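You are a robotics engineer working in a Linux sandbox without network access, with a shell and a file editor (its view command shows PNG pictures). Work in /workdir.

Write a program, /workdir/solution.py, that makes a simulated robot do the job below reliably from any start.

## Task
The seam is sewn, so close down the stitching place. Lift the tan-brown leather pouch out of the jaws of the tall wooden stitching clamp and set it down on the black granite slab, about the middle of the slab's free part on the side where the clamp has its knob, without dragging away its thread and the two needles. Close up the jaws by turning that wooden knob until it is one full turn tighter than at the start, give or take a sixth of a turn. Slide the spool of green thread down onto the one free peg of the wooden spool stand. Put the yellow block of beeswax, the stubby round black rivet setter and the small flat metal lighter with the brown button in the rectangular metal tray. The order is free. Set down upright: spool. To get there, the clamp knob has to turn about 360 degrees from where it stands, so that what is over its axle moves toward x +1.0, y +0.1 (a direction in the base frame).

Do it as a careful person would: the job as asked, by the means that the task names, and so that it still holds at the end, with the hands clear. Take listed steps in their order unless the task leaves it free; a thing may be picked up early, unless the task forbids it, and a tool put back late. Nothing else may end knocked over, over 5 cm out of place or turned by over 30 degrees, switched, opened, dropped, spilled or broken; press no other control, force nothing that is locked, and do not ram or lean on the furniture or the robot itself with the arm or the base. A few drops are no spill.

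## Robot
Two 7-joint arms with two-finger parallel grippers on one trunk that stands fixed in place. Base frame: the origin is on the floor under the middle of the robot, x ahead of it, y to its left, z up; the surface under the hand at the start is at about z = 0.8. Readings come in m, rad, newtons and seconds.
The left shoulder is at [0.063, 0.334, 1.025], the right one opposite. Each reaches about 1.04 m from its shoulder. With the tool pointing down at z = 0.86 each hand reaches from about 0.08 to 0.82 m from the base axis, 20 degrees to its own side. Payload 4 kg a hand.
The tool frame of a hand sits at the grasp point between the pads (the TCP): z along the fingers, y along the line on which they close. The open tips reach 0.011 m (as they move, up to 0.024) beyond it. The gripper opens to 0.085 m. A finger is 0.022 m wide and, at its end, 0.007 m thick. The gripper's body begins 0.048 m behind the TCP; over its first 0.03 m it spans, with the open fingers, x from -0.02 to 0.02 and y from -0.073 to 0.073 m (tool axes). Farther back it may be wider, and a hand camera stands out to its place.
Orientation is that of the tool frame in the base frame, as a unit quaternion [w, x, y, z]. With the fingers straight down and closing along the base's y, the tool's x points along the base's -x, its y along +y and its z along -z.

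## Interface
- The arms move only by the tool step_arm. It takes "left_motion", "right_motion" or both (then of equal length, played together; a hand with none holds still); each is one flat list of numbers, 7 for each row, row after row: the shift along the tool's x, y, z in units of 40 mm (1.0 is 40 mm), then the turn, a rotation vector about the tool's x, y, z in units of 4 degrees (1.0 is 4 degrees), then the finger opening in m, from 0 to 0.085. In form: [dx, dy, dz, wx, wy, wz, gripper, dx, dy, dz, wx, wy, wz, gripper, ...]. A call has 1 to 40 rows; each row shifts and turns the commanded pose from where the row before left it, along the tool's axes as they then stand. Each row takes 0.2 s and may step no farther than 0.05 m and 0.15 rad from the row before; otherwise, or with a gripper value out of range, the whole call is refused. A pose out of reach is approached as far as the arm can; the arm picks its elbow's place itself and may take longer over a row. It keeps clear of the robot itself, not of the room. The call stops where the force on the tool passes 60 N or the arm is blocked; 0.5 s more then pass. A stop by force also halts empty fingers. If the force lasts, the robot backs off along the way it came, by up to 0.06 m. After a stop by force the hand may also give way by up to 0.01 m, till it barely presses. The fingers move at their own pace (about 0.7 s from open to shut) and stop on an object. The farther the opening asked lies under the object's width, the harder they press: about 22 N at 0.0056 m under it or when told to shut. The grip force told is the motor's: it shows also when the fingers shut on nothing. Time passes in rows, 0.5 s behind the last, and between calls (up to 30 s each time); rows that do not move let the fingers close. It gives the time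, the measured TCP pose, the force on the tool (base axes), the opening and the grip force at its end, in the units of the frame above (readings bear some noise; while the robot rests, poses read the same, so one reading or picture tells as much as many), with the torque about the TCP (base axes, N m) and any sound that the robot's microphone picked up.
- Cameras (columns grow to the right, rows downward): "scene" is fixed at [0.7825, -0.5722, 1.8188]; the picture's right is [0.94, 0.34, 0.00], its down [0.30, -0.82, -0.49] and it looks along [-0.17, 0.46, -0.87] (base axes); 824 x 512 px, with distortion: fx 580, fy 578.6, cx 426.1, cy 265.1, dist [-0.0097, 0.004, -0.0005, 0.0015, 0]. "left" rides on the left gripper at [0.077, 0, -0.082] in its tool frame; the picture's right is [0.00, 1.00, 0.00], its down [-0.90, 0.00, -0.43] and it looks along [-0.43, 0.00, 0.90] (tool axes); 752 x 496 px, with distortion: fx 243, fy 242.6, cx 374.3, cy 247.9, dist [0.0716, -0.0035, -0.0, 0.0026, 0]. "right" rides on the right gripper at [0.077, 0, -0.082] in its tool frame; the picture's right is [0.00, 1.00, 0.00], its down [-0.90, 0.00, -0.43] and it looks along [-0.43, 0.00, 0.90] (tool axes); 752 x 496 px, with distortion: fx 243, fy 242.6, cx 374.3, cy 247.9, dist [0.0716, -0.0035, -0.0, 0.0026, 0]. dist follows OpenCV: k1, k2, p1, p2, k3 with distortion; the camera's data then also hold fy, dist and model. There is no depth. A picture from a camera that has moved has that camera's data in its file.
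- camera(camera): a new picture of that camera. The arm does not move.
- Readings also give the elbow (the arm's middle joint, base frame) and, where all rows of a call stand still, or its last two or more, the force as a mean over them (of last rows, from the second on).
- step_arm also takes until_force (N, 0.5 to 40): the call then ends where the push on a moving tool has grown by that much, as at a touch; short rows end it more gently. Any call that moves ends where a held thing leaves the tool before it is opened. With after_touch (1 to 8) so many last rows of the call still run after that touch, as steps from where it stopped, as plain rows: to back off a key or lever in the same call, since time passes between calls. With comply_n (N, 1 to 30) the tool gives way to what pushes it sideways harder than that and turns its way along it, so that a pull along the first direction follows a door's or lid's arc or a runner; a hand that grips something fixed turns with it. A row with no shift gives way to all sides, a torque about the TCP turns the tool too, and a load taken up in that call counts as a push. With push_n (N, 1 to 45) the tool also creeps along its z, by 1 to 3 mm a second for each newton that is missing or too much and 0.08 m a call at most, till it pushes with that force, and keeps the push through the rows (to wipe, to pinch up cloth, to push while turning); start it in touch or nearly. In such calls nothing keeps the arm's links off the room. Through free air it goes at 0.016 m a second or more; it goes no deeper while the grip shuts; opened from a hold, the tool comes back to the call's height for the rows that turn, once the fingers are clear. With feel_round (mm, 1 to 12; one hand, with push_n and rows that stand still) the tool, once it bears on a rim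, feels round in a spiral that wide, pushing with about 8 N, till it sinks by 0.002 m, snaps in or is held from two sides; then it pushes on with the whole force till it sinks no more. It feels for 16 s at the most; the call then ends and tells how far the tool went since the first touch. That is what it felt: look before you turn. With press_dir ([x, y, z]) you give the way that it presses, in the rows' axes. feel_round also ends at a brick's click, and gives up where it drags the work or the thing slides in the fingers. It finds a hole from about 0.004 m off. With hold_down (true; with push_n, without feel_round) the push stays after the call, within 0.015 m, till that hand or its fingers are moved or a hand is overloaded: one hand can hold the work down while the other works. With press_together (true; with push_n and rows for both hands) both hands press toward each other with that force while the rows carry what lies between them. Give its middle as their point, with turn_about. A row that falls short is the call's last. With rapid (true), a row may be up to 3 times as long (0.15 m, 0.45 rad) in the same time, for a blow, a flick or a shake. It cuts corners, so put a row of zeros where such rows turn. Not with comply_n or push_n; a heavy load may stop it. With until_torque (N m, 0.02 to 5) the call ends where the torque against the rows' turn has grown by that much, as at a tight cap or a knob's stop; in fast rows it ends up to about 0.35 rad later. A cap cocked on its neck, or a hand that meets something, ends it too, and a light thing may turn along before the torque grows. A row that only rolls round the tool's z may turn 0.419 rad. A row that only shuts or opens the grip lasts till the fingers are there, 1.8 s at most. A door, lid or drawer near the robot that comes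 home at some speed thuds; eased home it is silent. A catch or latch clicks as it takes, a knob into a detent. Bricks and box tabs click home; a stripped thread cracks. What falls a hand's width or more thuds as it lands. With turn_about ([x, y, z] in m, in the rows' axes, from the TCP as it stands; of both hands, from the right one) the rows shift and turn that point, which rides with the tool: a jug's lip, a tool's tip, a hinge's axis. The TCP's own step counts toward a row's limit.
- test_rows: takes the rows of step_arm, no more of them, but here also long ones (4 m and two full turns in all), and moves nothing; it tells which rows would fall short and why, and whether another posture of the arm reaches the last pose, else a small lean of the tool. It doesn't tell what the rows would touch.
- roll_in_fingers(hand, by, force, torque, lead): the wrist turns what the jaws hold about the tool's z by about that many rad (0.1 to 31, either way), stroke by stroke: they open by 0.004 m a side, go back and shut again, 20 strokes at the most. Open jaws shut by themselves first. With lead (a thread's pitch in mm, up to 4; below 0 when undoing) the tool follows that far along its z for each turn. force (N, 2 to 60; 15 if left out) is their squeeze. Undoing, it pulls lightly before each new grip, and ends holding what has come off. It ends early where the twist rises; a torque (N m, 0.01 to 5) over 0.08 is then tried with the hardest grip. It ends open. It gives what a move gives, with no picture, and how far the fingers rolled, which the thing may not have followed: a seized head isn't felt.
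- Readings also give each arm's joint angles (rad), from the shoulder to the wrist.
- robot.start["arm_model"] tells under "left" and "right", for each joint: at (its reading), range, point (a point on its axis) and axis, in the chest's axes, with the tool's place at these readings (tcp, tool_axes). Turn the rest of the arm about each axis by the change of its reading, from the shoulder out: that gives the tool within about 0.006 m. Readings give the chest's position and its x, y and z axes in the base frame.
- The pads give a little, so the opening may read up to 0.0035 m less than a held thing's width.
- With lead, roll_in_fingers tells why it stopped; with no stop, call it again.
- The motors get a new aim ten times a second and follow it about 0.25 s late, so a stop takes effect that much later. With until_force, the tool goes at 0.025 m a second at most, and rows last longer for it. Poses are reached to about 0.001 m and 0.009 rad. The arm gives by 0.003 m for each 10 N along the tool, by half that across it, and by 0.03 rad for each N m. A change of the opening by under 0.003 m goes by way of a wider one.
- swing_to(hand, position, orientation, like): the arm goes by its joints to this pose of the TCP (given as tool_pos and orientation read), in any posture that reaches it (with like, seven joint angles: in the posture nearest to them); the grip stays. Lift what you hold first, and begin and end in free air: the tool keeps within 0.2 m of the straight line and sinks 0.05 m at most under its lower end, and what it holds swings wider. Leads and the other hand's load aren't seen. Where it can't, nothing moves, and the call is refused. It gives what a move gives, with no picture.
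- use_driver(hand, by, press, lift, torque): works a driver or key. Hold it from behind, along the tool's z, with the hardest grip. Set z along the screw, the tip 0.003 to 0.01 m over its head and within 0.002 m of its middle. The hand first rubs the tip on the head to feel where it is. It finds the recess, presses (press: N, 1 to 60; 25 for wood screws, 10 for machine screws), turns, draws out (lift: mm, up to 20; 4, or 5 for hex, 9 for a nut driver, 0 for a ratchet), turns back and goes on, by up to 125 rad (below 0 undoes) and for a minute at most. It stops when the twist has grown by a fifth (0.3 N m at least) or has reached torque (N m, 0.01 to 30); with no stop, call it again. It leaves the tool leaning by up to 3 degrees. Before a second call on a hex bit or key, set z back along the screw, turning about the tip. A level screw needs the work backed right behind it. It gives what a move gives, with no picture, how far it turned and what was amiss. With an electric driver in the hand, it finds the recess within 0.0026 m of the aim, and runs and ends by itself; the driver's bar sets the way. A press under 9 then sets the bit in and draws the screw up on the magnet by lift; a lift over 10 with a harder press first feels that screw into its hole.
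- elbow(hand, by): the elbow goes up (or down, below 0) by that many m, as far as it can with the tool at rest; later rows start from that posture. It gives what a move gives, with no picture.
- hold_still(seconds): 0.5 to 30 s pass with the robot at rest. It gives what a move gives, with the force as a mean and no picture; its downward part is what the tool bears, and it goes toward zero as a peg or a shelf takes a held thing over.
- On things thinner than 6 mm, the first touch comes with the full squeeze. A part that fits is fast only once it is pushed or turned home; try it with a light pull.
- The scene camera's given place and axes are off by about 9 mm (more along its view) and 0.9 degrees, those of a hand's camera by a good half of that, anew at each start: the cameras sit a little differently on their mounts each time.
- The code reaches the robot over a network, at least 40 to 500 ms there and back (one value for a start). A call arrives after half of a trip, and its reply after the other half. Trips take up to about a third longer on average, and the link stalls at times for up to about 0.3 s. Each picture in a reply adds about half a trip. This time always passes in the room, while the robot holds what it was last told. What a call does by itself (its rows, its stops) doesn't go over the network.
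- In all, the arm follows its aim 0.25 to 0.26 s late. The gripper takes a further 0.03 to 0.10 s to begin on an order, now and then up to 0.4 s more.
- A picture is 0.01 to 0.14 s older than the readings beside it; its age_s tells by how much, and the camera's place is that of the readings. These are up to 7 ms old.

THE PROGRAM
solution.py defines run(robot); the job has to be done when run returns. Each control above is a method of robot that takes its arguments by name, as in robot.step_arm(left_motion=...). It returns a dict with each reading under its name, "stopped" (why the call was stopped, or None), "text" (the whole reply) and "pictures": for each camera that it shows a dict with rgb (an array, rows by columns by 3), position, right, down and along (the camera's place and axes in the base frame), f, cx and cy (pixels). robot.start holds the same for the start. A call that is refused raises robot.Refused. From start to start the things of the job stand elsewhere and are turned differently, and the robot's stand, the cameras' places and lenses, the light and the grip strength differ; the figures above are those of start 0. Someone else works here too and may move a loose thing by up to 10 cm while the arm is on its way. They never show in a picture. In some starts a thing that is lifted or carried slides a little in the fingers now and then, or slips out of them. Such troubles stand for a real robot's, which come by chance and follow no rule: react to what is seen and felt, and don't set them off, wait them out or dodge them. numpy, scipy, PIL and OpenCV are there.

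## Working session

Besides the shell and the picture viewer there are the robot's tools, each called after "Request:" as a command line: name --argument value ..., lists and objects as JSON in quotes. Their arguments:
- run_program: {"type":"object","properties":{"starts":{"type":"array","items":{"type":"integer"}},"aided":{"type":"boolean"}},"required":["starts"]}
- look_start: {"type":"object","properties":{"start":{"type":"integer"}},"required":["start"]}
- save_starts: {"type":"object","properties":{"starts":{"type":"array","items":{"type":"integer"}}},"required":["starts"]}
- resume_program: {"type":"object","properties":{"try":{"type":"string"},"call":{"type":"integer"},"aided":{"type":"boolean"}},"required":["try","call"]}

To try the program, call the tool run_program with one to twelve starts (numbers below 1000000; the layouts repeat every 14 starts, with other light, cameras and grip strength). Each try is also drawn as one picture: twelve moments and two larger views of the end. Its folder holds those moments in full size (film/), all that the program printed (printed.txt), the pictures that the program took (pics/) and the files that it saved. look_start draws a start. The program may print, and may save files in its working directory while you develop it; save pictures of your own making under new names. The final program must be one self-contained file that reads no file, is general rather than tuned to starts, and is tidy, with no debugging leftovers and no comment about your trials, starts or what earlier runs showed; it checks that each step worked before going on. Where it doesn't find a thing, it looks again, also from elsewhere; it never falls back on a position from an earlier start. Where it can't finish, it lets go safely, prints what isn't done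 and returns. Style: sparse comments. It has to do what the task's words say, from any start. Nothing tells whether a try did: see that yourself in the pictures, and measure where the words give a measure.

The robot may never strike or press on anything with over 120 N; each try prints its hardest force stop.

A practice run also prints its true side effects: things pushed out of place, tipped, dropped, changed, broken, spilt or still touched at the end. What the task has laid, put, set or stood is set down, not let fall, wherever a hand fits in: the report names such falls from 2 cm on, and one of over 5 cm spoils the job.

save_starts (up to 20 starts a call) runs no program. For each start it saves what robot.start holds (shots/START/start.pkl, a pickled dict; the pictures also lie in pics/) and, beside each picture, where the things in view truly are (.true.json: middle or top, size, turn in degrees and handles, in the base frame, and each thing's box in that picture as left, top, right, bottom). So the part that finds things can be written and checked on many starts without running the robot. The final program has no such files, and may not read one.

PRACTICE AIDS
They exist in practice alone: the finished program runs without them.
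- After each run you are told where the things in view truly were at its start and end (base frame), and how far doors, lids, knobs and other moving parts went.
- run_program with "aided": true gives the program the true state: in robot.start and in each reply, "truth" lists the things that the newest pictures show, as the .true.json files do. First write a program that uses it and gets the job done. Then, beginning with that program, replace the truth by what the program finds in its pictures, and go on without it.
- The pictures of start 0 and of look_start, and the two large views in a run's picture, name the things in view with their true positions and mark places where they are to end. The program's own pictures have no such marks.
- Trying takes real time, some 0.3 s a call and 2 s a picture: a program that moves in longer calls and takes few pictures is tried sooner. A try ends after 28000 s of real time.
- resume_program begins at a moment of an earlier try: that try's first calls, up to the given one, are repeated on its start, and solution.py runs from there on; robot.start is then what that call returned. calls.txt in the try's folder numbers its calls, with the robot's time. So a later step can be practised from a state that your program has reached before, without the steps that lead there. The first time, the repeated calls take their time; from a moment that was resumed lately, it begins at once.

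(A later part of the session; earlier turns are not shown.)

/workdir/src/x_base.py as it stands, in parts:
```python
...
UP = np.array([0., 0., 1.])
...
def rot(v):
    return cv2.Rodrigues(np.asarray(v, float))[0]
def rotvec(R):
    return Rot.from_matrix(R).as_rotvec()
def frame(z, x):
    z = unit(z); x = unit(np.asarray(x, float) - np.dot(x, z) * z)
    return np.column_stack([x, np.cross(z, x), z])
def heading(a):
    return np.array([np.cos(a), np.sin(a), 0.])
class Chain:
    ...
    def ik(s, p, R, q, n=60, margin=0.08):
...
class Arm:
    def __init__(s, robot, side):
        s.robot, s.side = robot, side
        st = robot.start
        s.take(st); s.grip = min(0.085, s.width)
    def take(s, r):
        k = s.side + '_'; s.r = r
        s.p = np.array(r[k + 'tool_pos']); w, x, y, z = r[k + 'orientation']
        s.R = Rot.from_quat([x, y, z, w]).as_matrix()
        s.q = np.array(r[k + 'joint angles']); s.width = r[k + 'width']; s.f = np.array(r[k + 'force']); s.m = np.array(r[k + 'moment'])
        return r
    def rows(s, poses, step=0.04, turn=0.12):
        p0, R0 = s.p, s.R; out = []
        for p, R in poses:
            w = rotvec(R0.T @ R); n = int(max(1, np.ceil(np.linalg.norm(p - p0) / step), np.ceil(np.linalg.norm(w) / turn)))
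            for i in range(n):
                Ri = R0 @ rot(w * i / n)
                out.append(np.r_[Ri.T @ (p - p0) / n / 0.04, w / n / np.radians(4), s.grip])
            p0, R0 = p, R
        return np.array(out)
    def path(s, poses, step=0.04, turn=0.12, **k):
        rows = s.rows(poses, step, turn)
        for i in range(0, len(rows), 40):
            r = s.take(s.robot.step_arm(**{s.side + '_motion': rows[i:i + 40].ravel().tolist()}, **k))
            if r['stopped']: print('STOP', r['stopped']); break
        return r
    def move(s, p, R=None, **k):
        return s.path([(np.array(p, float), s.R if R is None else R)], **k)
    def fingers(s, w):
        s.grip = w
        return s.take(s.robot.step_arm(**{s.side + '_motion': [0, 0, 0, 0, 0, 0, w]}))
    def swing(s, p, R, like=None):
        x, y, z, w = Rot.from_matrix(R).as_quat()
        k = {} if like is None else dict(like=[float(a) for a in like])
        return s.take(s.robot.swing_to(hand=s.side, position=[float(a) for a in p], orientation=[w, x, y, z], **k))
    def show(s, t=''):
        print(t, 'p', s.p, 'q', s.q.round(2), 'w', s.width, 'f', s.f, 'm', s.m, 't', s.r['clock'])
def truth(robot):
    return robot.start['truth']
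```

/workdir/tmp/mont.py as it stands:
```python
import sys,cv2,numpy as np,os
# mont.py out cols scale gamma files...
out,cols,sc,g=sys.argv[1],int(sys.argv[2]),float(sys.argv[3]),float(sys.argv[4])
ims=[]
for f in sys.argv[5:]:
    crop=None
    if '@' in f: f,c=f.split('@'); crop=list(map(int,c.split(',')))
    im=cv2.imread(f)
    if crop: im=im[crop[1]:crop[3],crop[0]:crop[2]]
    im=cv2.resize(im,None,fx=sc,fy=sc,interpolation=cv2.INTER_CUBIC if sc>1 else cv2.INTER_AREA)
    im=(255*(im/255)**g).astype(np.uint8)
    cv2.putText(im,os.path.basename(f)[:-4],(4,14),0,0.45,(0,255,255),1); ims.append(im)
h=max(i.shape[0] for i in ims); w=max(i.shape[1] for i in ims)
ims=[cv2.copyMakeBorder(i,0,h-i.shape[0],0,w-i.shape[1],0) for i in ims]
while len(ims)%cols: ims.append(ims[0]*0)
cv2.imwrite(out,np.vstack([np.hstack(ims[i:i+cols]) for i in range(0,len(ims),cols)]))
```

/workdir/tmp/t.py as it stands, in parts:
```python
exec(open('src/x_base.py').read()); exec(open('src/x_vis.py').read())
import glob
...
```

View /workdir/tmp/a.png

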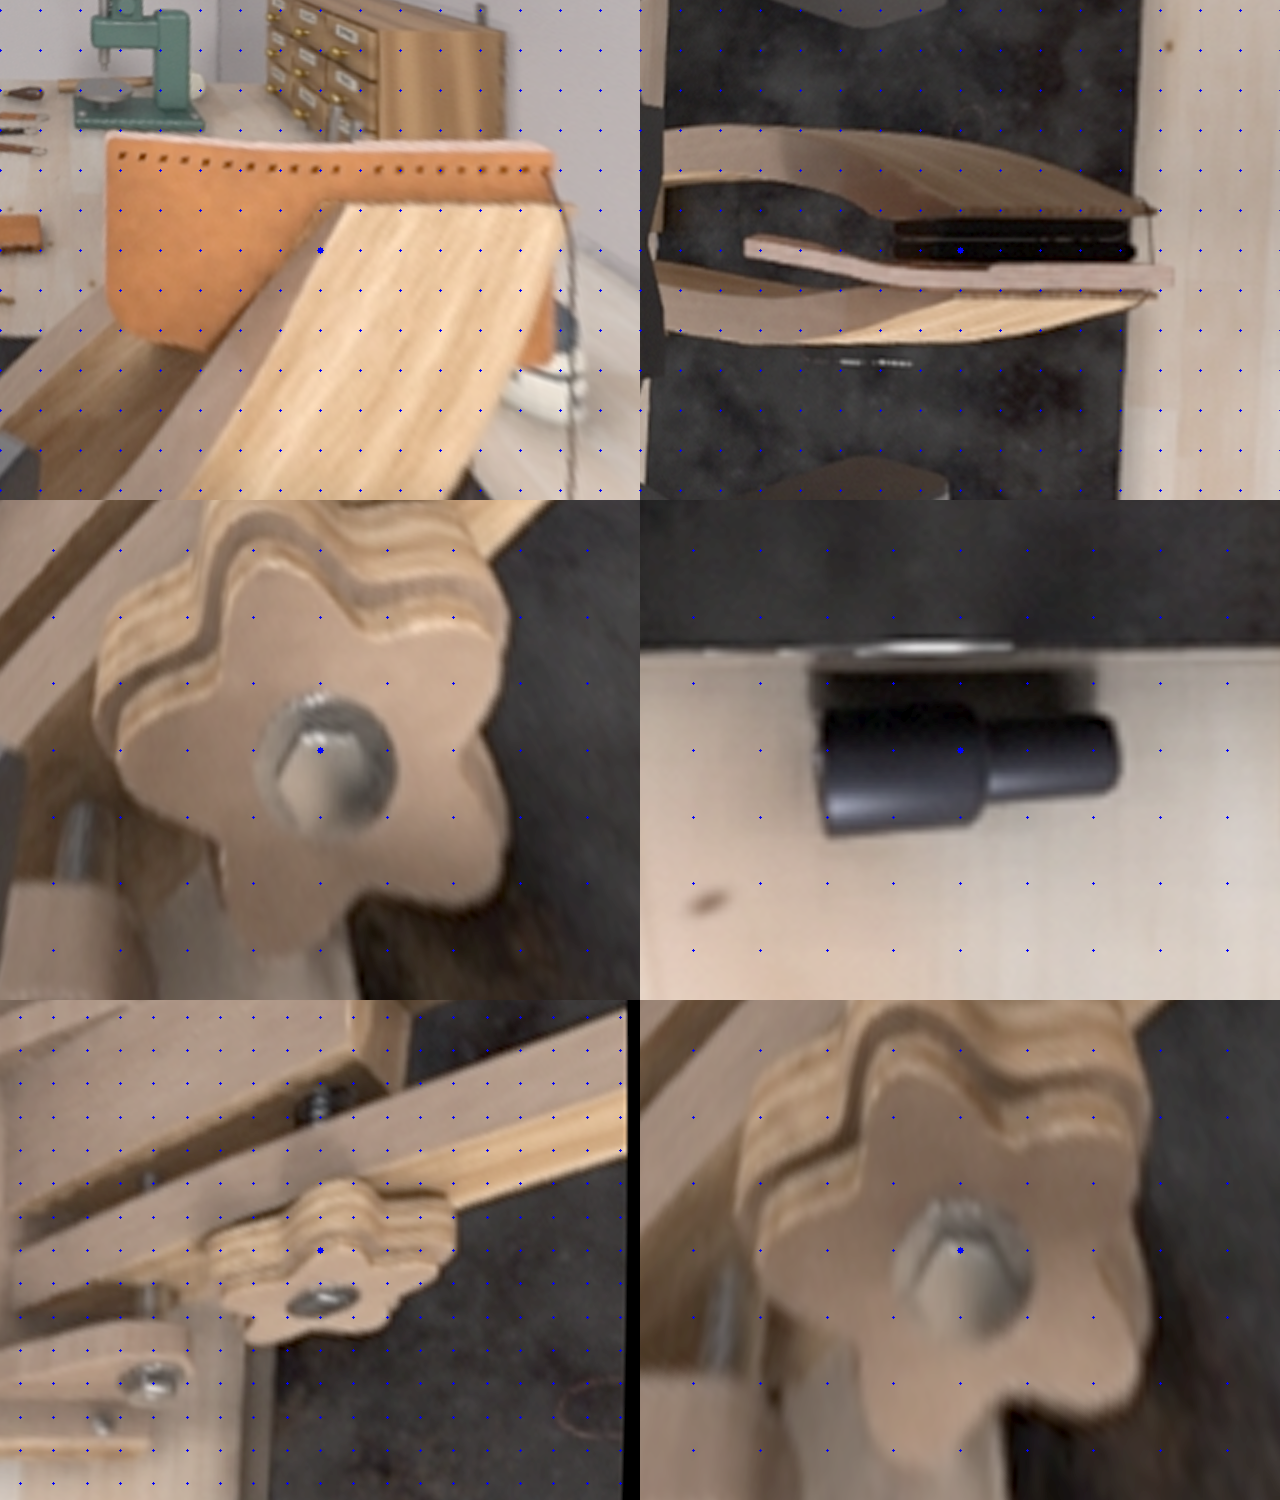

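```bash
cd /workdir; python3 - <<'E'
s=open('src/x_base.py').read()
s=s.replace("""        s.take(st); s.grip = min(0.085, s.width)
""","""        s.take(st); s.grip = min(0.085, s.width); s.cp, s.cR = s.p, s.R
        s.chain = Chain(st['arm_model'][side], st['chest position'], st['chest axes'])
    def natural(s, p, R):
        sh = s.chain.pt[1]; w = p - R[:, 2] * 0.31 - sh; h = np.arctan2(w[1], w[0])
        best = None
        for q5, q6 in ((0, 1.2), (1.3, 1.2), (-1.3, 1.2), (0, -0.5)):
            q = s.chain.ik(p, R, [h * s.chain.ax[0][2], 0.6, 0, 1.4, q5, q6, 0])
            if q is not None:
                c = abs(q[2]) + 0.3 * abs(q[4]) + 0.3 * abs(q[6])
                if best is None or c < best[0]: best = c, q
        return None if best is None else best[1]
""")
s=s.replace("p0, R0 = s.p, s.R; out = []","p0, R0 = s.cp, s.cR; out = []")
s=s.replace("""    def path(s, poses, step=0.04, turn=0.12, **k):
        rows = s.rows(poses, step, turn)
""","""    def path(s, poses, step=0.04, turn=0.12, **k):
        rows = s.rows(poses, step, turn); s.cp, s.cR = poses[-1]
""")
s=s.replace("if r['stopped']: print('STOP', r['stopped']); break","if r['stopped']: print('STOP', r['stopped']); s.cp, s.cR = s.p, s.R; break")
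s=s.replace("s.R if R is None else R","s.cR if R is None else R")
s=s.replace("""        k = {} if like is None""","""        like = s.natural(np.array(p), R) if like is None else like; s.cp, s.cR = np.array(p), R
        k = {} if like is None""")
s=s.replace("print(t, 'p', s.p,","print(t, 'p', s.p, 'err', ((s.p - s.cp) * 1000).round(1), (rotvec(s.R @ s.cR.T) * 1000).round(),")
s=s.replace("""def truth(robot):
    return robot.start['truth']""","""def truth(robot, n):
    return [t for t in robot.start['truth'] if n in t['name']]""")
open('src/x_base.py','w').write(s)
E
cat > src/e2.py <<'E'
def run(robot):
    P = np.array(truth(robot, 'pouch')[0]['centre']); ex = heading(np.radians(3.4)); ey = np.cross(UP, ex)
    a = Arm(robot, 'right'); l = Arm(robot, 'left')
    l.move([0.3, 0.45, 1.17])
    Rd = frame(-UP, [1, 0, 0])
    a.swing([0.45, -0.25, 1.15], Rd); a.show('swing')
    a.fingers(0); a.move([0.47, -0.2, 0.84]); a.show('down'); a.take(robot.hold_still(seconds=1)); a.show('still')
    r = a.move([0.47, -0.2, 0.80], step=0.002, until_force=3); a.show('touch closed'); 
    a.move([0.47, -0.2, 0.84]); a.show('up'); a.fingers(0.045)
    r = a.move([0.47, -0.2, 0.80], step=0.002, until_force=3); a.show('touch 45'); 
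    a.move([0.47, -0.2, 0.84]); a.show('up'); a.fingers(0.085)
    r = a.move([0.47, -0.2, 0.80], step=0.002, until_force=3); a.show('touch 85'); 
    th = np.radians(40); d = ex * np.cos(th) - UP * np.sin(th); R = frame(d, UP)
    G = P - 0.043 * ex + 0.014 * UP + ey * 0.0
    a.move([0.47, -0.2, 1.0]); a.grip = 0.03
    a.move(G - d * 0.1, R); a.show('pre')
    a.move(G - d * 0.03); a.move(G, step=0.004, until_force=4); a.show('at')
    robot.camera(camera='right')
    for w in (0.015, 0.008, 0.0): a.fingers(w); a.show('grip')
    robot.camera(camera='right')
    for i in range(10):
        a.move(a.cp + UP * (0.002 if i < 5 else 0.008), step=0.002); a.show('lift')
        if a.f[2] < -20: return
    robot.camera(camera='right'); robot.camera(camera='scene')
    a.move(a.cp + ex * 0.02, step=0.01); a.move(a.cp - ey * 0.08, step=0.01); a.show('side')
    robot.camera(camera='right'); robot.camera(camera='scene')
E
cat src/x_base.py src/e2.py > solution.py
```

```text
(no output)
```

Request:
run_program --starts '[3]' --aided true

```text
start 3: the program ran to its end; ended at 76 s after 37 calls; force stops 0; side effects: key pouch is still touched; picture: runs/003_start3/film.png
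truly, at the start (base frame, m): unstitched key pouch middle [0.805, -0.003, 1.06], turned -87.0 degrees; granite slab east end top [0.86, -0.125, 0.83], turned -90.0 degrees; clamp knob middle [0.66, -0.047, 0.88], turned to 0.0 degrees (shut -660.0, open 1800.0); thread spool middle [0.437, 0.114, 0.823], turned -169.0 degrees; sixth spool peg top [0.35, -0.05, 0.814], turned -90.0 degrees; beeswax block middle [0.419, 0.22, 0.809], turned -94.0 degrees; scrap tray top [0.291, -0.201, 0.804], turned -48.0 degrees; rivet setter middle [0.755, -0.213, 0.81], turned -85.0 degrees; scrap tray middle [0.291, -0.201, 0.815], turned -48.0 degrees; mini lighter middle [0.478, -0.027, 0.806], turned 169.0 degrees; thread spool middle [0.35, 0.13, 0.837], turned -50.0 degrees; thread spool middle [0.35, 0.07, 0.837], turned -30.0 degrees; thread spool middle [0.35, 0.19, 0.837], turned -70.0 degrees; thread spool middle [0.35, 0.01, 0.837], turned -10.0 degrees; thread spool middle [0.35, 0.25, 0.837], turned -90.0 degrees; spool stand middle [0.35, 0.1, 0.831], turned -90.0 degrees
truly, at the end (base frame, m): unstitched key pouch middle [0.817, -0.004, 1.094], turned -84.0 degrees; granite slab east end top [0.86, -0.125, 0.83], turned -90.0 degrees; clamp knob middle [0.66, -0.047, 0.88], turned to 0.2 degrees (shut -660.0, open 1800.0); thread spool middle [0.437, 0.114, 0.823], turned -169.0 degrees; sixth spool peg top [0.35, -0.05, 0.814], turned -90.0 degrees; beeswax block middle [0.419, 0.22, 0.809], turned -94.0 degrees; scrap tray top [0.291, -0.201, 0.804], turned -48.0 degrees; rivet setter middle [0.755, -0.213, 0.81], turned -85.0 degrees; scrap tray middle [0.291, -0.201, 0.815], turned -48.0 degrees; mini lighter middle [0.478, -0.027, 0.806], turned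 169.0 degrees; moving jaw middle [0.709, -0.028, 0.935], slid to 0.0 (shut -0.006, open 0.015); waxed thread middle [0.858, 0.009, 0.9]; harness needle middle [0.814, -0.074, 0.83], turned 2.0 degrees; granite slab middle [0.819, 0.031, 0.815], turned -89.0 degrees; thread spool middle [0.35, 0.25, 0.837], turned -90.0 degrees; thread spool middle [0.35, 0.19, 0.837], turned -70.0 degrees
truly, parts that move: clamp knob turns from -660 (shut) to 1800 (open) degrees: 0 at the start, 0 to 0.2 on the way, 0.2 at the end; lighter button slides from 0 (shut) to 3 (open) mm: -0 at the start, -0 to -0 on the way, -0 at the end; moving jaw slides from -6 (shut) to 15 (open) mm: 0 at the start, 0 to 0 on the way, 0 at the end
p p [ 0.7625 -0.0071  1.0735] err [ 0.4 -1.5 -0.5] [-2. -1.  2.] q [ 0.67  0.65  0.17  1.2   0.55  0.58 -0.87] w 0.0145 f [0.  0.3 0.2] m [0.04 0.01 0.01] t 45.1
grip p [ 0.7624 -0.0067  1.0735] err [ 0.3 -1.1 -0.5] [-2. -1. -3.] q [ 0.68  0.66  0.18  1.19  0.55  0.58 -0.88] w 0.0096 f [-0.6  1.3 -0.5] m [ 0.01  0.05 -0.17] t 46.4
grip p [ 0.7624 -0.0068  1.0734] err [ 0.3 -1.2 -0.6] [-2. -1. -3.] q [ 0.68  0.66  0.18  1.19  0.55  0.58 -0.88] w 0.0092 f [-0.1  1.2  0.1] m [ 0.03 -0.01 -0.13] t 52.3
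lift p [ 0.7626 -0.0067  1.0737] err [ 0.5 -1.1 -2.3] [-2.  1. -3.] q [ 0.68  0.66  0.17  1.19  0.55  0.59 -0.87] w 0.0097 f [-2.4 -0.5 -0.5] m [ 0.03  0.08 -0.18] t 54.2
lift p [ 0.7632 -0.0068  1.0759] err [ 1.1 -1.2 -2.1] [-1.  1. -5.] q [ 0.67  0.66  0.17  1.18  0.55  0.59 -0.87] w 0.0097 f [-0.1  0.3 -1.1] m [ 0.03  0.04 -0.18] t 55.6
lift p [ 0.7633 -0.0068  1.0784] err [ 1.2 -1.2 -1.6] [-1.  1. -5.] q [ 0.67  0.66  0.17  1.18  0.54  0.6  -0.86] w 0.0094 f [-0.6 -1.  -1.6] m [-0.01  0.08 -0.18] t 56.9
lift p [ 0.7624 -0.0066  1.0804] err [ 0.3 -1.  -1.6] [-1.  1. -5.] q [ 0.67  0.65  0.16  1.18  0.54  0.6  -0.86] w 0.0096 f [ 1.  -0.8 -1.1] m [ 0.04  0.06 -0.19] t 58.2
lift p [ 0.7621 -0.0068  1.0824] err [ 0.  -1.2 -1.6] [-1.  1. -5.] q [ 0.67  0.65  0.16  1.17  0.54  0.61 -0.86] w 0.0096 f [ 0.5 -0.4 -1.6] m [ 0.    0.05 -0.16] t 59.5
lift p [ 0.7635 -0.0077  1.0881] err [ 1.4 -2.1 -3.9] [ -5.   8. -26.] q [ 0.67  0.66  0.16  1.14  0.53  0.65 -0.86] w 0.0071 f [ 0.  -1.8 -4.7] m [ 0.    0.25 -0.71] t 61.5
lift p [ 0.7644 -0.0079  1.0956] err [ 2.3 -2.3 -4.4] [ -5.  10. -26.] q [ 0.67  0.66  0.15  1.11  0.52  0.68 -0.84] w 0.0071 f [-0.1 -3.1 -5.7] m [ 0.02  0.22 -0.68] t 63.3
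lift p [ 0.7651 -0.0075  1.1027] err [ 3.  -1.9 -5.3] [ -6.  10. -29.] q [ 0.66  0.65  0.15  1.09  0.52  0.7  -0.83] w 0.0071 f [ 3.3 -2.8 -6.4] m [-0.01  0.19 -0.71] t 65.3
lift p [ 0.7648 -0.0074  1.1116] err [ 2.7 -1.8 -4.4] [ -7.   8. -27.] q [ 0.66  0.65  0.14  1.07  0.51  0.72 -0.81] w 0.0071 f [ 2.2 -1.9 -5.3] m [-0.05  0.21 -0.63] t 67.3
lift p [ 0.7656 -0.0074  1.1177] err [ 3.5 -1.8 -6.3] [ -5.  12. -26.] q [ 0.65  0.65  0.13  1.05  0.5   0.74 -0.79] w 0.0071 f [ 3.7 -3.1 -6.9] m [-0.04  0.24 -0.7 ] t 69.2
STOP stopped in row 8 (right hand): the held thing left the tool; the commanded pose is now the measured one
side p [ 0.7789 -0.0106  1.125 ] err [0. 0. 0.] [0. 0. 0.] q [ 0.56  0.62  0.07  1.11  0.44  0.6  -0.7 ] w 0.0091 f [ 2.6  8.  -3.8] m [ 0.02 -0.03 -0.87] t 74.8
```

```bash
cd /workdir; R=runs/003_start3; head -18 $R/printed.txt | cut -c1-210; ls $R/pics/*.png | tail -6 | xargs python3 tmp/mont.py tmp/a.png 2 1 0.8
```

```text
swing p [ 0.4498 -0.2499  1.15  ] err [-0.2  0.1  0. ] [2. 0. 2.] q [ 0.23  0.2   0.04  1.3  -0.01  1.64 -0.19] w 0.0852 f [ 0.6  0.8 -0.1] m [ 0.   -0.02 -0.02] t 12.2
down p [ 0.4708 -0.1997  0.842 ] err [0.8 0.3 2. ] [2. 0. 2.] q [ 0.3   0.55  0.    1.85 -0.    0.74 -0.3 ] w 0.0 f [-0.1  0.5  0.2] m [ 0.02  0.02 -0.03] t 16.9
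still p [ 0.4708 -0.1997  0.8421] err [0.8 0.3 2.1] [2. 0. 2.] q [ 0.3   0.55  0.    1.86 -0.    0.74 -0.3 ] w 0.0 f [0.4 0.9 0. ] m [ 0.01 -0.01  0.02] t 18.9
STOP stopped in row 10 (right hand): the force on the tool changed by as much as was asked; the commanded pose now lies on the row's line, as far along as the tool got
touch closed p [ 0.4697 -0.2004  0.8241] err [0. 0. 0.] [0. 0. 0.] q [ 0.3   0.58  0.    1.88 -0.01  0.68 -0.29] w 0.0 f [ 0.7  0.1 -0.1] m [-0.02  0.    0.01] t 21.7
up p [ 0.4702 -0.2006  0.8409] err [ 0.2 -0.6  0.9] [ 2. -2. -0.] q [ 0.3   0.55  0.    1.86 -0.    0.73 -0.3 ] w 0.0 f [-0.7  0.6  0.4] m [-0.03  0.   -0.02] t 22.8
STOP stopped in row 11 (right hand): the force on the tool changed by as much as was asked; the commanded pose now lies on the row's line, as far along as the tool got
touch 45 p [ 0.4696 -0.2007  0.822 ] err [0. 0. 0.] [0. 0. 0.] q [ 0.3   0.58  0.    1.88 -0.    0.68 -0.3 ] w 0.0451 f [-1.  -0.6 -0.3] m [-0.04  0.03  0.03] t 27.5
up p [ 0.4698 -0.1996  0.8394] err [-0.2  0.4 -0.6] [ 2. -2. -0.] q [ 0.3   0.55  0.    1.86 -0.    0.73 -0.3 ] w 0.0451 f [-1.6  0.2  0.5] m [-0.01 -0.02 -0.02] t 28.7
STOP stopped in row 17 (right hand): the force on the tool changed by as much as was asked; the commanded pose now lies on the row's line, as far along as the tool got
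touch 85 p [ 0.4709 -0.1988  0.8108] err [0. 0. 0.] [0. 0. 0.] q [ 0.31  0.61  0.    1.88 -0.01  0.65 -0.3 ] w 0.085 f [0.4 1.1 0.2] m [-0.02  0.05  0.  ] t 34.6
pre p [ 0.6849 -0.0156  1.1386] err [-0.7 -5.5  0.3] [-3.  1. -1.] q [ 0.77  0.45  0.18  1.33  0.58  0.68 -0.9 ] w 0.0306 f [ 0.9  0.2 -0.8] m [0.02 0.   0.02] t 39.2
at p [ 0.7625 -0.0071  1.0735] err [ 0.4 -1.5 -0.5] [-2. -1.  2.] q [ 0.67  0.65  0.17  1.2   0.55  0.58 -0.87] w 0.0306 f [ 0.   0.6 -0.2] m [0.04 0.   0.01] t 43.1
grip p [ 0.7625 -0.0071  1.0735] err [ 0.4 -1.5 -0.5] [-2. -1.  2.] q [ 0.67  0.65  0.17  1.2   0.55  0.58 -0.87] w 0.0145 f [0.  0.3 0.2] m [0.04 0.01 0.01] t 45.1
grip p [ 0.7624 -0.0067  1.0735] err [ 0.3 -1.1 -0.5] [-2. -1. -3.] q [ 0.68  0.66  0.18  1.19  0.55  0.58 -0.88] w 0.0096 f [-0.6  1.3 -0.5] m [ 0.01  0.05 -0.17] t 46.4
grip p [ 0.7624 -0.0068  1.0734] err [ 0.3 -1.2 -0.6] [-2. -1. -3.] q [ 0.68  0.66  0.18  1.19  0.55  0.58 -0.88] w 0.0092 f [-0.1  1.2  0.1] m [ 0.03 -0.01 -0.13] t 52.3
lift p [ 0.7626 -0.0067  1.0737] err [ 0.5 -1.1 -2.3] [-2.  1. -3.] q [ 0.68  0.66  0.17  1.19  0.55  0.59 -0.87] w 0.0097 f [-2.4 -0.5 -0.5] m [ 0.03  0.08 -0.18] t 54.2
lift p [ 0.7632 -0.0068  1.0759] err [ 1.1 -1.2 -2.1] [-1.  1. -5.] q [ 0.67  0.66  0.17  1.18  0.55  0.59 -0.87] w 0.0097 f [-0.1  0.3 -1.1] m [ 0.03  0.04 -0.18] t 55.6
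```

View /workdir/tmp/a.png

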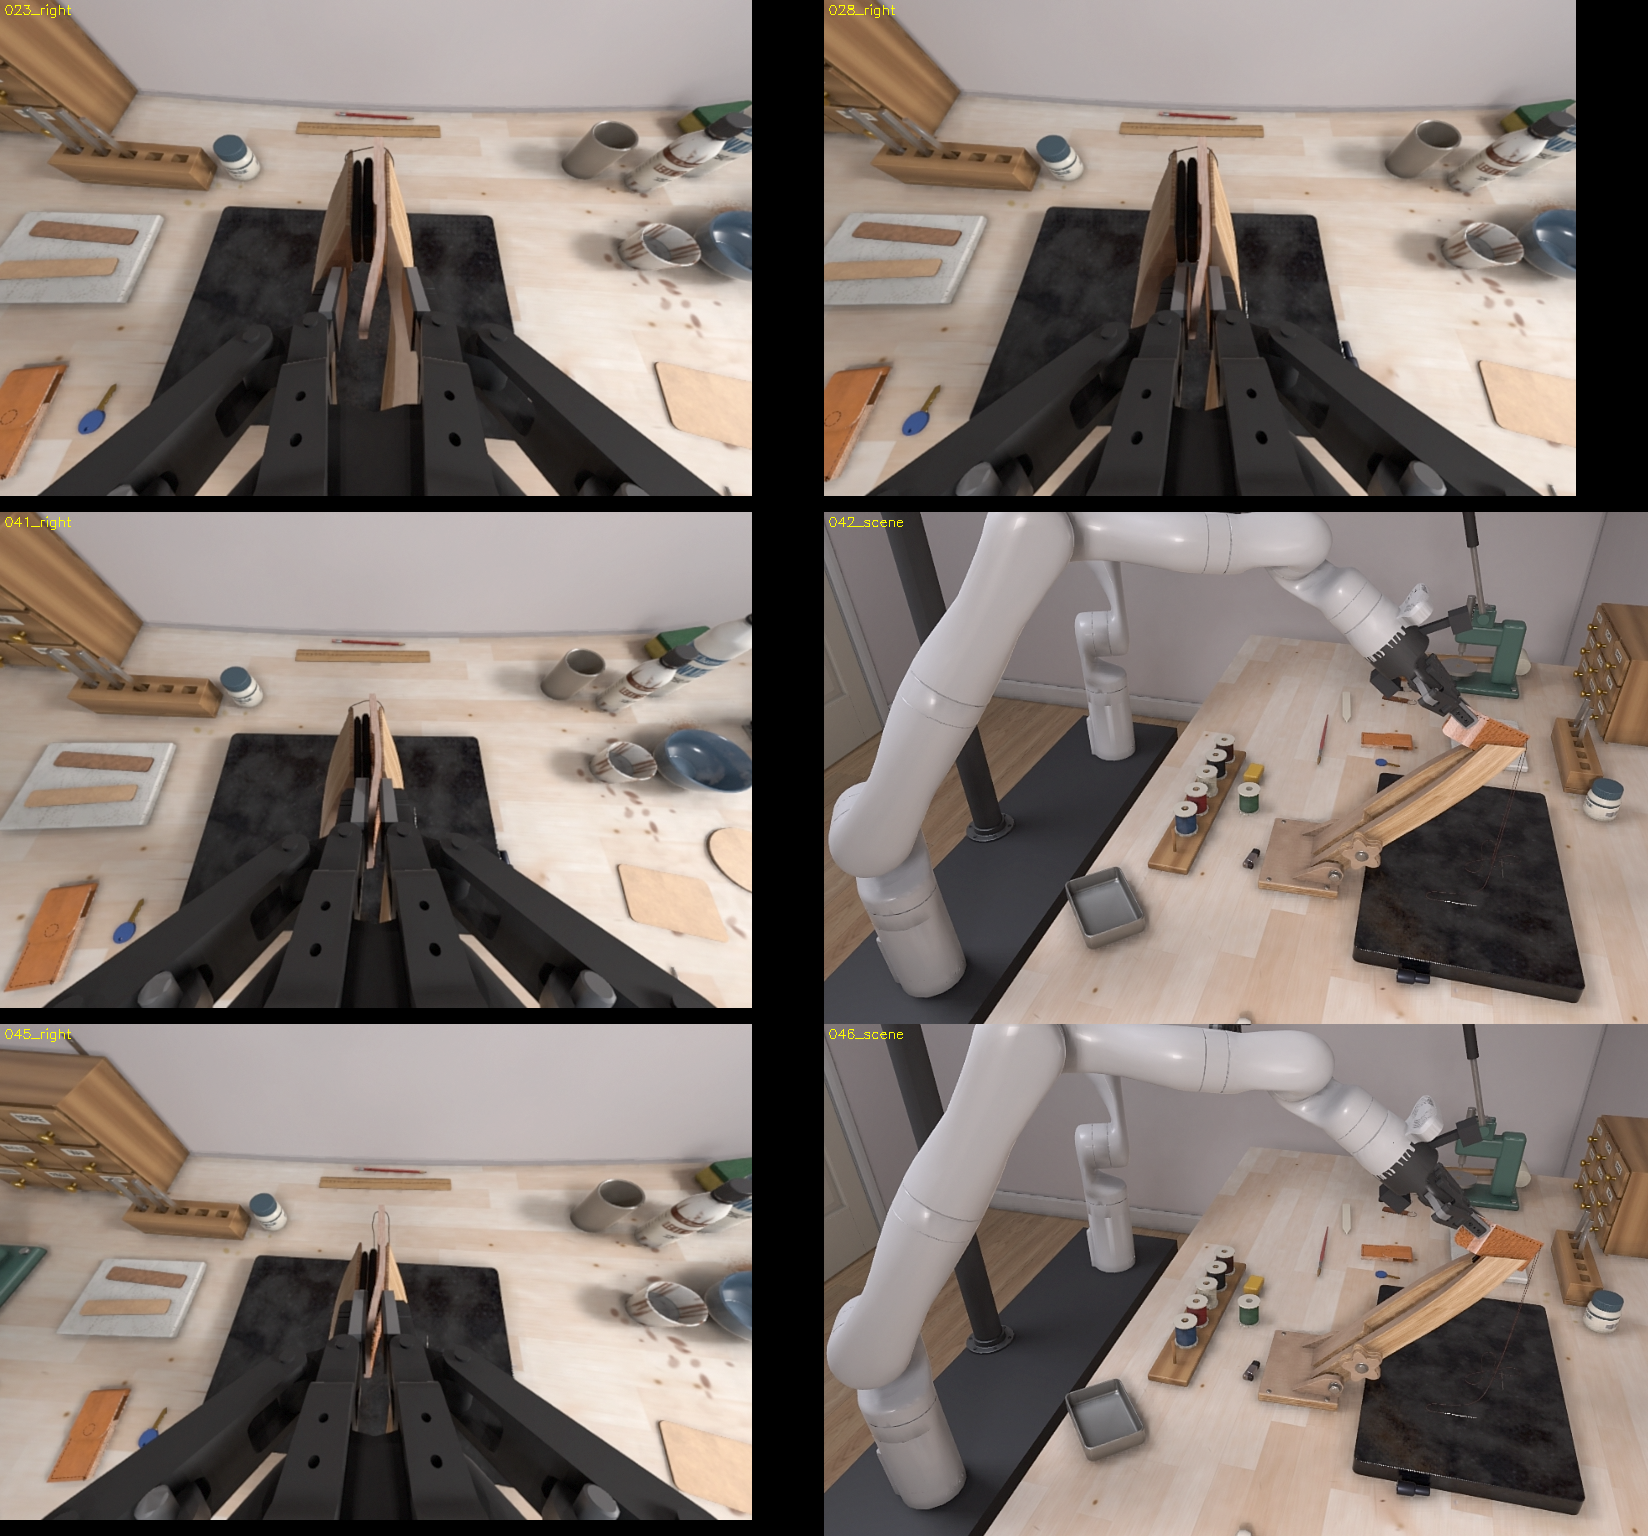

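```bash
cd /workdir; python3 - <<'E'
s=open('src/x_base.py').read()
s=s.replace("""    def fingers(s, w):""","""    def exact(s, p, R=None, **k):
        p = np.array(p, float); r = s.move(p, R, **k)
        for _ in range(2):
            if r['stopped'] or np.linalg.norm(s.p - p) < 0.0008: break
            r = s.move(s.cp + p - s.p)
        return r
    def fingers(s, w):""")
s=s.replace("'q', s.q.round(2), 'w', s.width,","'w', s.width, s.r[s.side + '_grasp_force'],").replace(", 't', s.r['clock'])",")")
s=s.replace("print('STOP', r['stopped'])","print('STOP', r['stopped'][:70])")
open('src/x_base.py','w').write(s)
E
cat > src/e2.py <<'E'
def run(robot):
    P = np.array(truth(robot, 'pouch')[0]['centre']); ex = heading(np.radians(3.4)); ey = np.cross(UP, ex)
    goal = np.array(truth(robot, 'east')[0]['top']); K = np.array(truth(robot, 'knob')[0]['centre'])
    a = Arm(robot, 'right'); l = Arm(robot, 'left')
    l.move([0.3, 0.45, 1.17])
    th = np.radians(42); d = heading(np.radians(3.4 - 9.5)) * np.cos(th) - UP * np.sin(th); R = frame(d, UP)
    G = P - 0.042 * ex + 0.014 * UP - ey * 0.0015
    a.swing(G - d * 0.1, R); a.fingers(0.03)
    a.exact(G - d * 0.03); a.exact(G, step=0.004, until_force=4); a.show('at')
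    for w in (0.012, 0.0): a.fingers(w); a.show('grip')
    robot.camera(camera='right')
    for i in range(5):
        a.move(a.cp + UP * 0.012, step=0.003); a.show('lift')
        if a.f[2] < -20: return
    robot.camera(camera='right'); robot.camera(camera='scene')
    a.move(a.cp + ex * 0.02, step=0.01); a.move(a.cp - ey * 0.1, step=0.01); a.show('side')
    T = rot(ex * np.radians(45))
    end = goal + ey * 0.015 + T @ (G - P + UP * 0.026)
    a.move(end + UP * 0.04, T @ R, step=0.015); a.show('over')
    robot.camera(camera='right'); robot.camera(camera='scene')
    a.move(end - UP * 0.01, step=0.002, until_force=3); a.show('down'); print(end)
    a.fingers(0.016); a.show('open')
    robot.camera(camera='right'); robot.camera(camera='scene')
    a.move(a.cp - ex * 0.02 - ey * 0.03, step=0.004); a.show('out')
    a.move(a.cp + UP * 0.08 - ey * 0.02); a.fingers(0.085)
    robot.camera(camera='right'); robot.camera(camera='scene')
    # knob
    psi = np.radians(45); R0 = frame(ey * np.cos(psi) - UP * np.sin(psi), UP)
    def pose(al, back=0):
        Q = rot(ey * np.radians(al)); R = Q @ R0
        return K - ey * 0.008 - R[:, 2] * (0.004 + back), R
    for k in range(3):
        a.move(*pose(-30, 0.05)); print(a.q); a.exact(*pose(-30), step=0.005, until_force=4); a.show('knob')
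        robot.camera(camera='right')
        a.fingers(0.045); a.show('grip')
        for al in (-18, -6, 6):
            a.move(*pose(al), turn=0.06); a.show('turn')
        robot.camera(camera='right'); print(a.q)
        if k == 0: robot.camera(camera='scene')
        a.fingers(0.085); r = robot.camera(camera='right'); print([t['now'] for t in r['truth'] if 'knob' in t['name']])
        a.move(*pose(6, 0.05))
E
cat src/x_base.py src/e2.py > solution.py
```

```text
(no output)
```

Request:
run_program --starts '[3]' --aided true

```text
start 3: the program ran to its end; ended at 119 s after 66 calls; force stops 0; side effects: none; picture: runs/004_start3/film.png
truly, at the start (base frame, m): unstitched key pouch middle [0.805, -0.003, 1.06], turned -87.0 degrees; granite slab east end top [0.86, -0.125, 0.83], turned -90.0 degrees; clamp knob middle [0.66, -0.047, 0.88], turned to 0.0 degrees (shut -660.0, open 1800.0); thread spool middle [0.437, 0.114, 0.823], turned -169.0 degrees; sixth spool peg top [0.35, -0.05, 0.814], turned -90.0 degrees; beeswax block middle [0.419, 0.22, 0.809], turned -94.0 degrees; scrap tray top [0.291, -0.201, 0.804], turned -48.0 degrees; rivet setter middle [0.755, -0.213, 0.81], turned -85.0 degrees; scrap tray middle [0.291, -0.201, 0.815], turned -48.0 degrees; mini lighter middle [0.478, -0.027, 0.806], turned 169.0 degrees; thread spool middle [0.35, 0.13, 0.837], turned -50.0 degrees; thread spool middle [0.35, 0.07, 0.837], turned -30.0 degrees; thread spool middle [0.35, 0.19, 0.837], turned -70.0 degrees; thread spool middle [0.35, 0.01, 0.837], turned -10.0 degrees; thread spool middle [0.35, 0.25, 0.837], turned -90.0 degrees; spool stand middle [0.35, 0.1, 0.831], turned -90.0 degrees
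truly, at the end (base frame, m): unstitched key pouch middle [0.858, -0.128, 0.837], turned -15.0 degrees; granite slab east end top [0.86, -0.125, 0.83], turned -90.0 degrees; clamp knob middle [0.66, -0.046, 0.88], turned to -101.0 degrees (shut -660.0, open 1800.0); thread spool middle [0.437, 0.114, 0.823], turned -169.0 degrees; sixth spool peg top [0.35, -0.05, 0.814], turned -90.0 degrees; beeswax block middle [0.419, 0.22, 0.809], turned -94.0 degrees; scrap tray top [0.291, -0.201, 0.804], turned -48.0 degrees; rivet setter middle [0.755, -0.213, 0.81], turned -85.0 degrees; scrap tray middle [0.291, -0.201, 0.815], turned -48.0 degrees; mini lighter middle [0.478, -0.027, 0.806], turned 169.0 degrees; moving jaw middle [0.709, -0.027, 0.935], slid to -0.0008 (shut -0.006, open 0.015); harness needle middle [0.814, -0.074, 0.83], turned 2.0 degrees; lighter button middle [0.481, -0.045, 0.806], slid to -0.0 (shut 0.0, open 0.003); granite slab middle [0.819, 0.031, 0.815], turned -89.0 degrees; waxed thread middle [0.884, -0.062, 0.831]; harness needle middle [0.88, 0.02, 0.831], turned -90.0 degrees
truly, parts that move: clamp knob turns from -660 (shut) to 1800 (open) degrees: 0 at the start, -101 to 0 on the way, -101 at the end; lighter button slides from 0 (shut) to 3 (open) mm: -0 at the start, -0 to -0 on the way, -0 at the end; moving jaw slides from -6 (shut) to 15 (open) mm: 0 at the start, -0.8 to 0 on the way, -0.8 at the end
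.04 -0.01]
out p [ 0.8019 -0.1714  0.862 ] err [ 0.7  1.7 -0.9] [-0.  8. -1.] w 0.0161 0.0 f [-0.1 -0.5  0.3] m [ 0.03  0.   -0.01]
[-0.635  1.405 -1.576  1.658  1.22   0.67   0.916]
STOP stopped in row 10 (right hand): the force on the tool changed by as mu
knob p [ 0.6551 -0.0658  0.8911] err [0. 0. 0.] [0. 0. 0.] w 0.085 0.1 f [ 0.6 -0.2  0.5] m [0.02 0.05 0.01]
grip p [ 0.6555 -0.0659  0.8914] err [ 0.4 -0.1  0.3] [-1. -1. -1.] w 0.067 27.0 f [ 1.4 -0.1 -0.2] m [ 0.07 -0.07 -0.18]
turn p [ 0.6593 -0.0623  0.8872] err [-0.5 -4.4  4.5] [2. 1. 1.] w 0.0664 26.9 f [ -4.4 -10.1   8.2] m [ 0.   -0.04  0.18]
turn p [ 0.6606 -0.0617  0.8872] err [ 0.3 -3.9  4.4] [ 5. -6.  4.] w 0.0664 27.1 f [-3.  -7.1  8.4] m [0.1  0.01 0.07]
turn p [ 0.6622 -0.0617  0.8868] err [ 1.3 -3.9  4. ] [ 7. -6.  2.] w 0.0664 27.1 f [ 1.1 -6.4  6.2] m [0.02 0.06 0.21]
[-0.325  1.475 -1.602  0.99   0.796  1.274  1.004]
[-36.1]
[-0.644  1.388 -1.552  1.669  1.196  0.639  0.93 ]
STOP stopped in row 10 (right hand): the force on the tool changed by as mu
knob p [ 0.6546 -0.0683  0.8896] err [0. 0. 0.] [0. 0. 0.] w 0.0855 0.4 f [-1.2 -0.8  0.8] m [0.   0.08 0.02]
grip p [ 0.6551 -0.0692  0.8916] err [ 0.5 -0.9  2. ] [-1. -5. -4.] w 0.063 26.9 f [-1.4 -3.6  2.8] m [-0.07  0.02  0.15]
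turn p [ 0.658  -0.0682  0.8921] err [ -1.8 -10.3   9.4] [-10.  -8.  14.] w 0.063 27.3 f [-10.7 -20.5  16.3] m [-0.22  0.08  0.72]
turn p [ 0.6606 -0.0679  0.8924] err [  0.3 -10.1   9.6] [ 1. -7. 14.] w 0.063 26.7 f [ -5.5 -17.5  14.3] m [-0.15  0.02  0.76]
turn p [ 0.6629 -0.0676  0.8922] err [ 2.  -9.8  9.4] [  4. -12.  13.] w 0.063 26.9 f [ -0.9 -14.4  11.4] m [0.04 0.08 0.79]
[-0.33   1.452 -1.574  0.979  0.759  1.281  1.035]
[-69.3]
[-0.651  1.365 -1.52   1.669  1.145  0.6    0.97 ]
STOP stopped in row 10 (right hand): the force on the tool changed by as mu
knob p [ 0.6557 -0.0662  0.8914] err [0. 0. 0.] [0. 0. 0.] w 0.0852 0.1 f [0.2 0.3 1.6] m [-0.03  0.06 -0.02]
grip p [ 0.6552 -0.0669  0.8907] err [-0.5 -0.7 -0.7] [1. 1. 1.] w 0.0659 26.5 f [-3.3 -1.2 -0.5] m [-0.07  0.09  0.17]
turn p [ 0.6588 -0.0635  0.8876] err [-1.  -5.6  4.9] [ 0. -5. -2.] w 0.0659 26.2 f [-10.9 -10.7  10.4] m [ 0.09 -0.04  0.1 ]
turn p [ 0.6604 -0.063   0.8875] err [ 0.1 -5.2  4.7] [ 3. -9.  1.] w 0.0659 26.4 f [ -5.3 -11.1   8.8] m [0.09 0.02 0.16]
turn p [ 0.6618 -0.063   0.8873] err [ 0.9 -5.2  4.5] [ 4. -7. -2.] w 0.0659 27.0 f [-1.4 -8.2  7.1] m [0.04 0.01 0.17]
[-0.33   1.44  -1.532  0.997  0.726  1.243  1.03 ]
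[-101.0]
```

```bash
cd /workdir; R=runs/004_start3; head -15 $R/printed.txt | cut -c1-170; F=($(ls $R/pics/*.png | tail -n +4)); python3 tmp/mont.py tmp/a.png 3 0.7 0.7 ${F[@]:1:12}
```

```text
at p [ 0.7632 -0.0074  1.0742] err [0.2 0.8 0.5] [-1. -3.  1.] w 0.0304 0.1 f [-0.3 -0.3  0.1] m [-0.02  0.02 -0.01]
grip p [ 0.7629 -0.0072  1.0738] err [-0.1  1.   0.1] [-2. -2.  3.] w 0.0125 0.1 f [ 0.5 -0.2  1. ] m [0.02 0.   0.01]
grip p [ 0.7627 -0.006   1.0735] err [-0.3  2.2 -0.2] [ 3. -2.  7.] w 0.0035 22.5 f [ 1.   3.4 -0.8] m [0.04 0.01 0.09]
lift p [ 0.7625 -0.0059  1.0841] err [-0.5  2.3 -1.6] [3. 4. 7.] w 0.0035 23.3 f [ 1.3  3.8 -3.1] m [0.09 0.13 0.1 ]
lift p [ 0.7627 -0.0059  1.0964] err [-0.3  2.3 -1.3] [5. 2. 8.] w 0.0035 22.5 f [ 0.3  3.9 -2.2] m [0.16 0.1  0.12]
lift p [ 0.7631 -0.0059  1.1085] err [ 0.1  2.3 -1.2] [ 6.  2. 10.] w 0.0035 23.5 f [ 0.7  3.5 -1.8] m [0.22 0.11 0.16]
lift p [ 0.7636 -0.0091  1.1217] err [ 0.6 -0.9 -0. ] [-1. -2.  1.] w 0.0035 23.6 f [ 0.2  0.8 -0.3] m [0.01 0.01 0.02]
lift p [ 0.7635 -0.0094  1.1351] err [ 0.5 -1.2  1.4] [ 1. -2.  2.] w 0.0035 22.6 f [1.  0.1 0. ] m [-0.02  0.01 -0.03]
side p [ 0.7891 -0.1063  1.1328] err [ 0.2  0.5 -0.9] [ 1. -2.  2.] w 0.0035 22.5 f [ 0.3  0.2 -0.8] m [-0.01  0.    0.  ]
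over p [ 0.819  -0.1405  0.8986] err [0.1 1.3 1.4] [5. 1. 2.] w 0.0035 22.7 f [ 0.1 -0.4 -1.4] m [-0.02  0.01  0.  ]
STOP stopped in row 21 (right hand): the force on the tool changed by as mu
down p [ 0.8194 -0.142   0.8629] err [0. 0. 0.] [0. 0. 0.] w 0.0035 22.3 f [0.4 0.  0.2] m [0.03 0.   0.03]
[ 0.8189 -0.1418  0.8572]
open p [ 0.8193 -0.1408  0.863 ] err [-0.1  1.2  0.1] [-2.  9. -2.] w 0.0161 0.1 f [ 1.2  0.  -0.4] m [ 0.02  0.04 -0.01]
out p [ 0.8019 -0.1714  0.862 ] err [ 0.7  1.7 -0.9] [-0.  8. -1.] w 0.0161 0.0 f [-0.1 -0.5  0.3] m [ 0.03  0.   -0.01]
```

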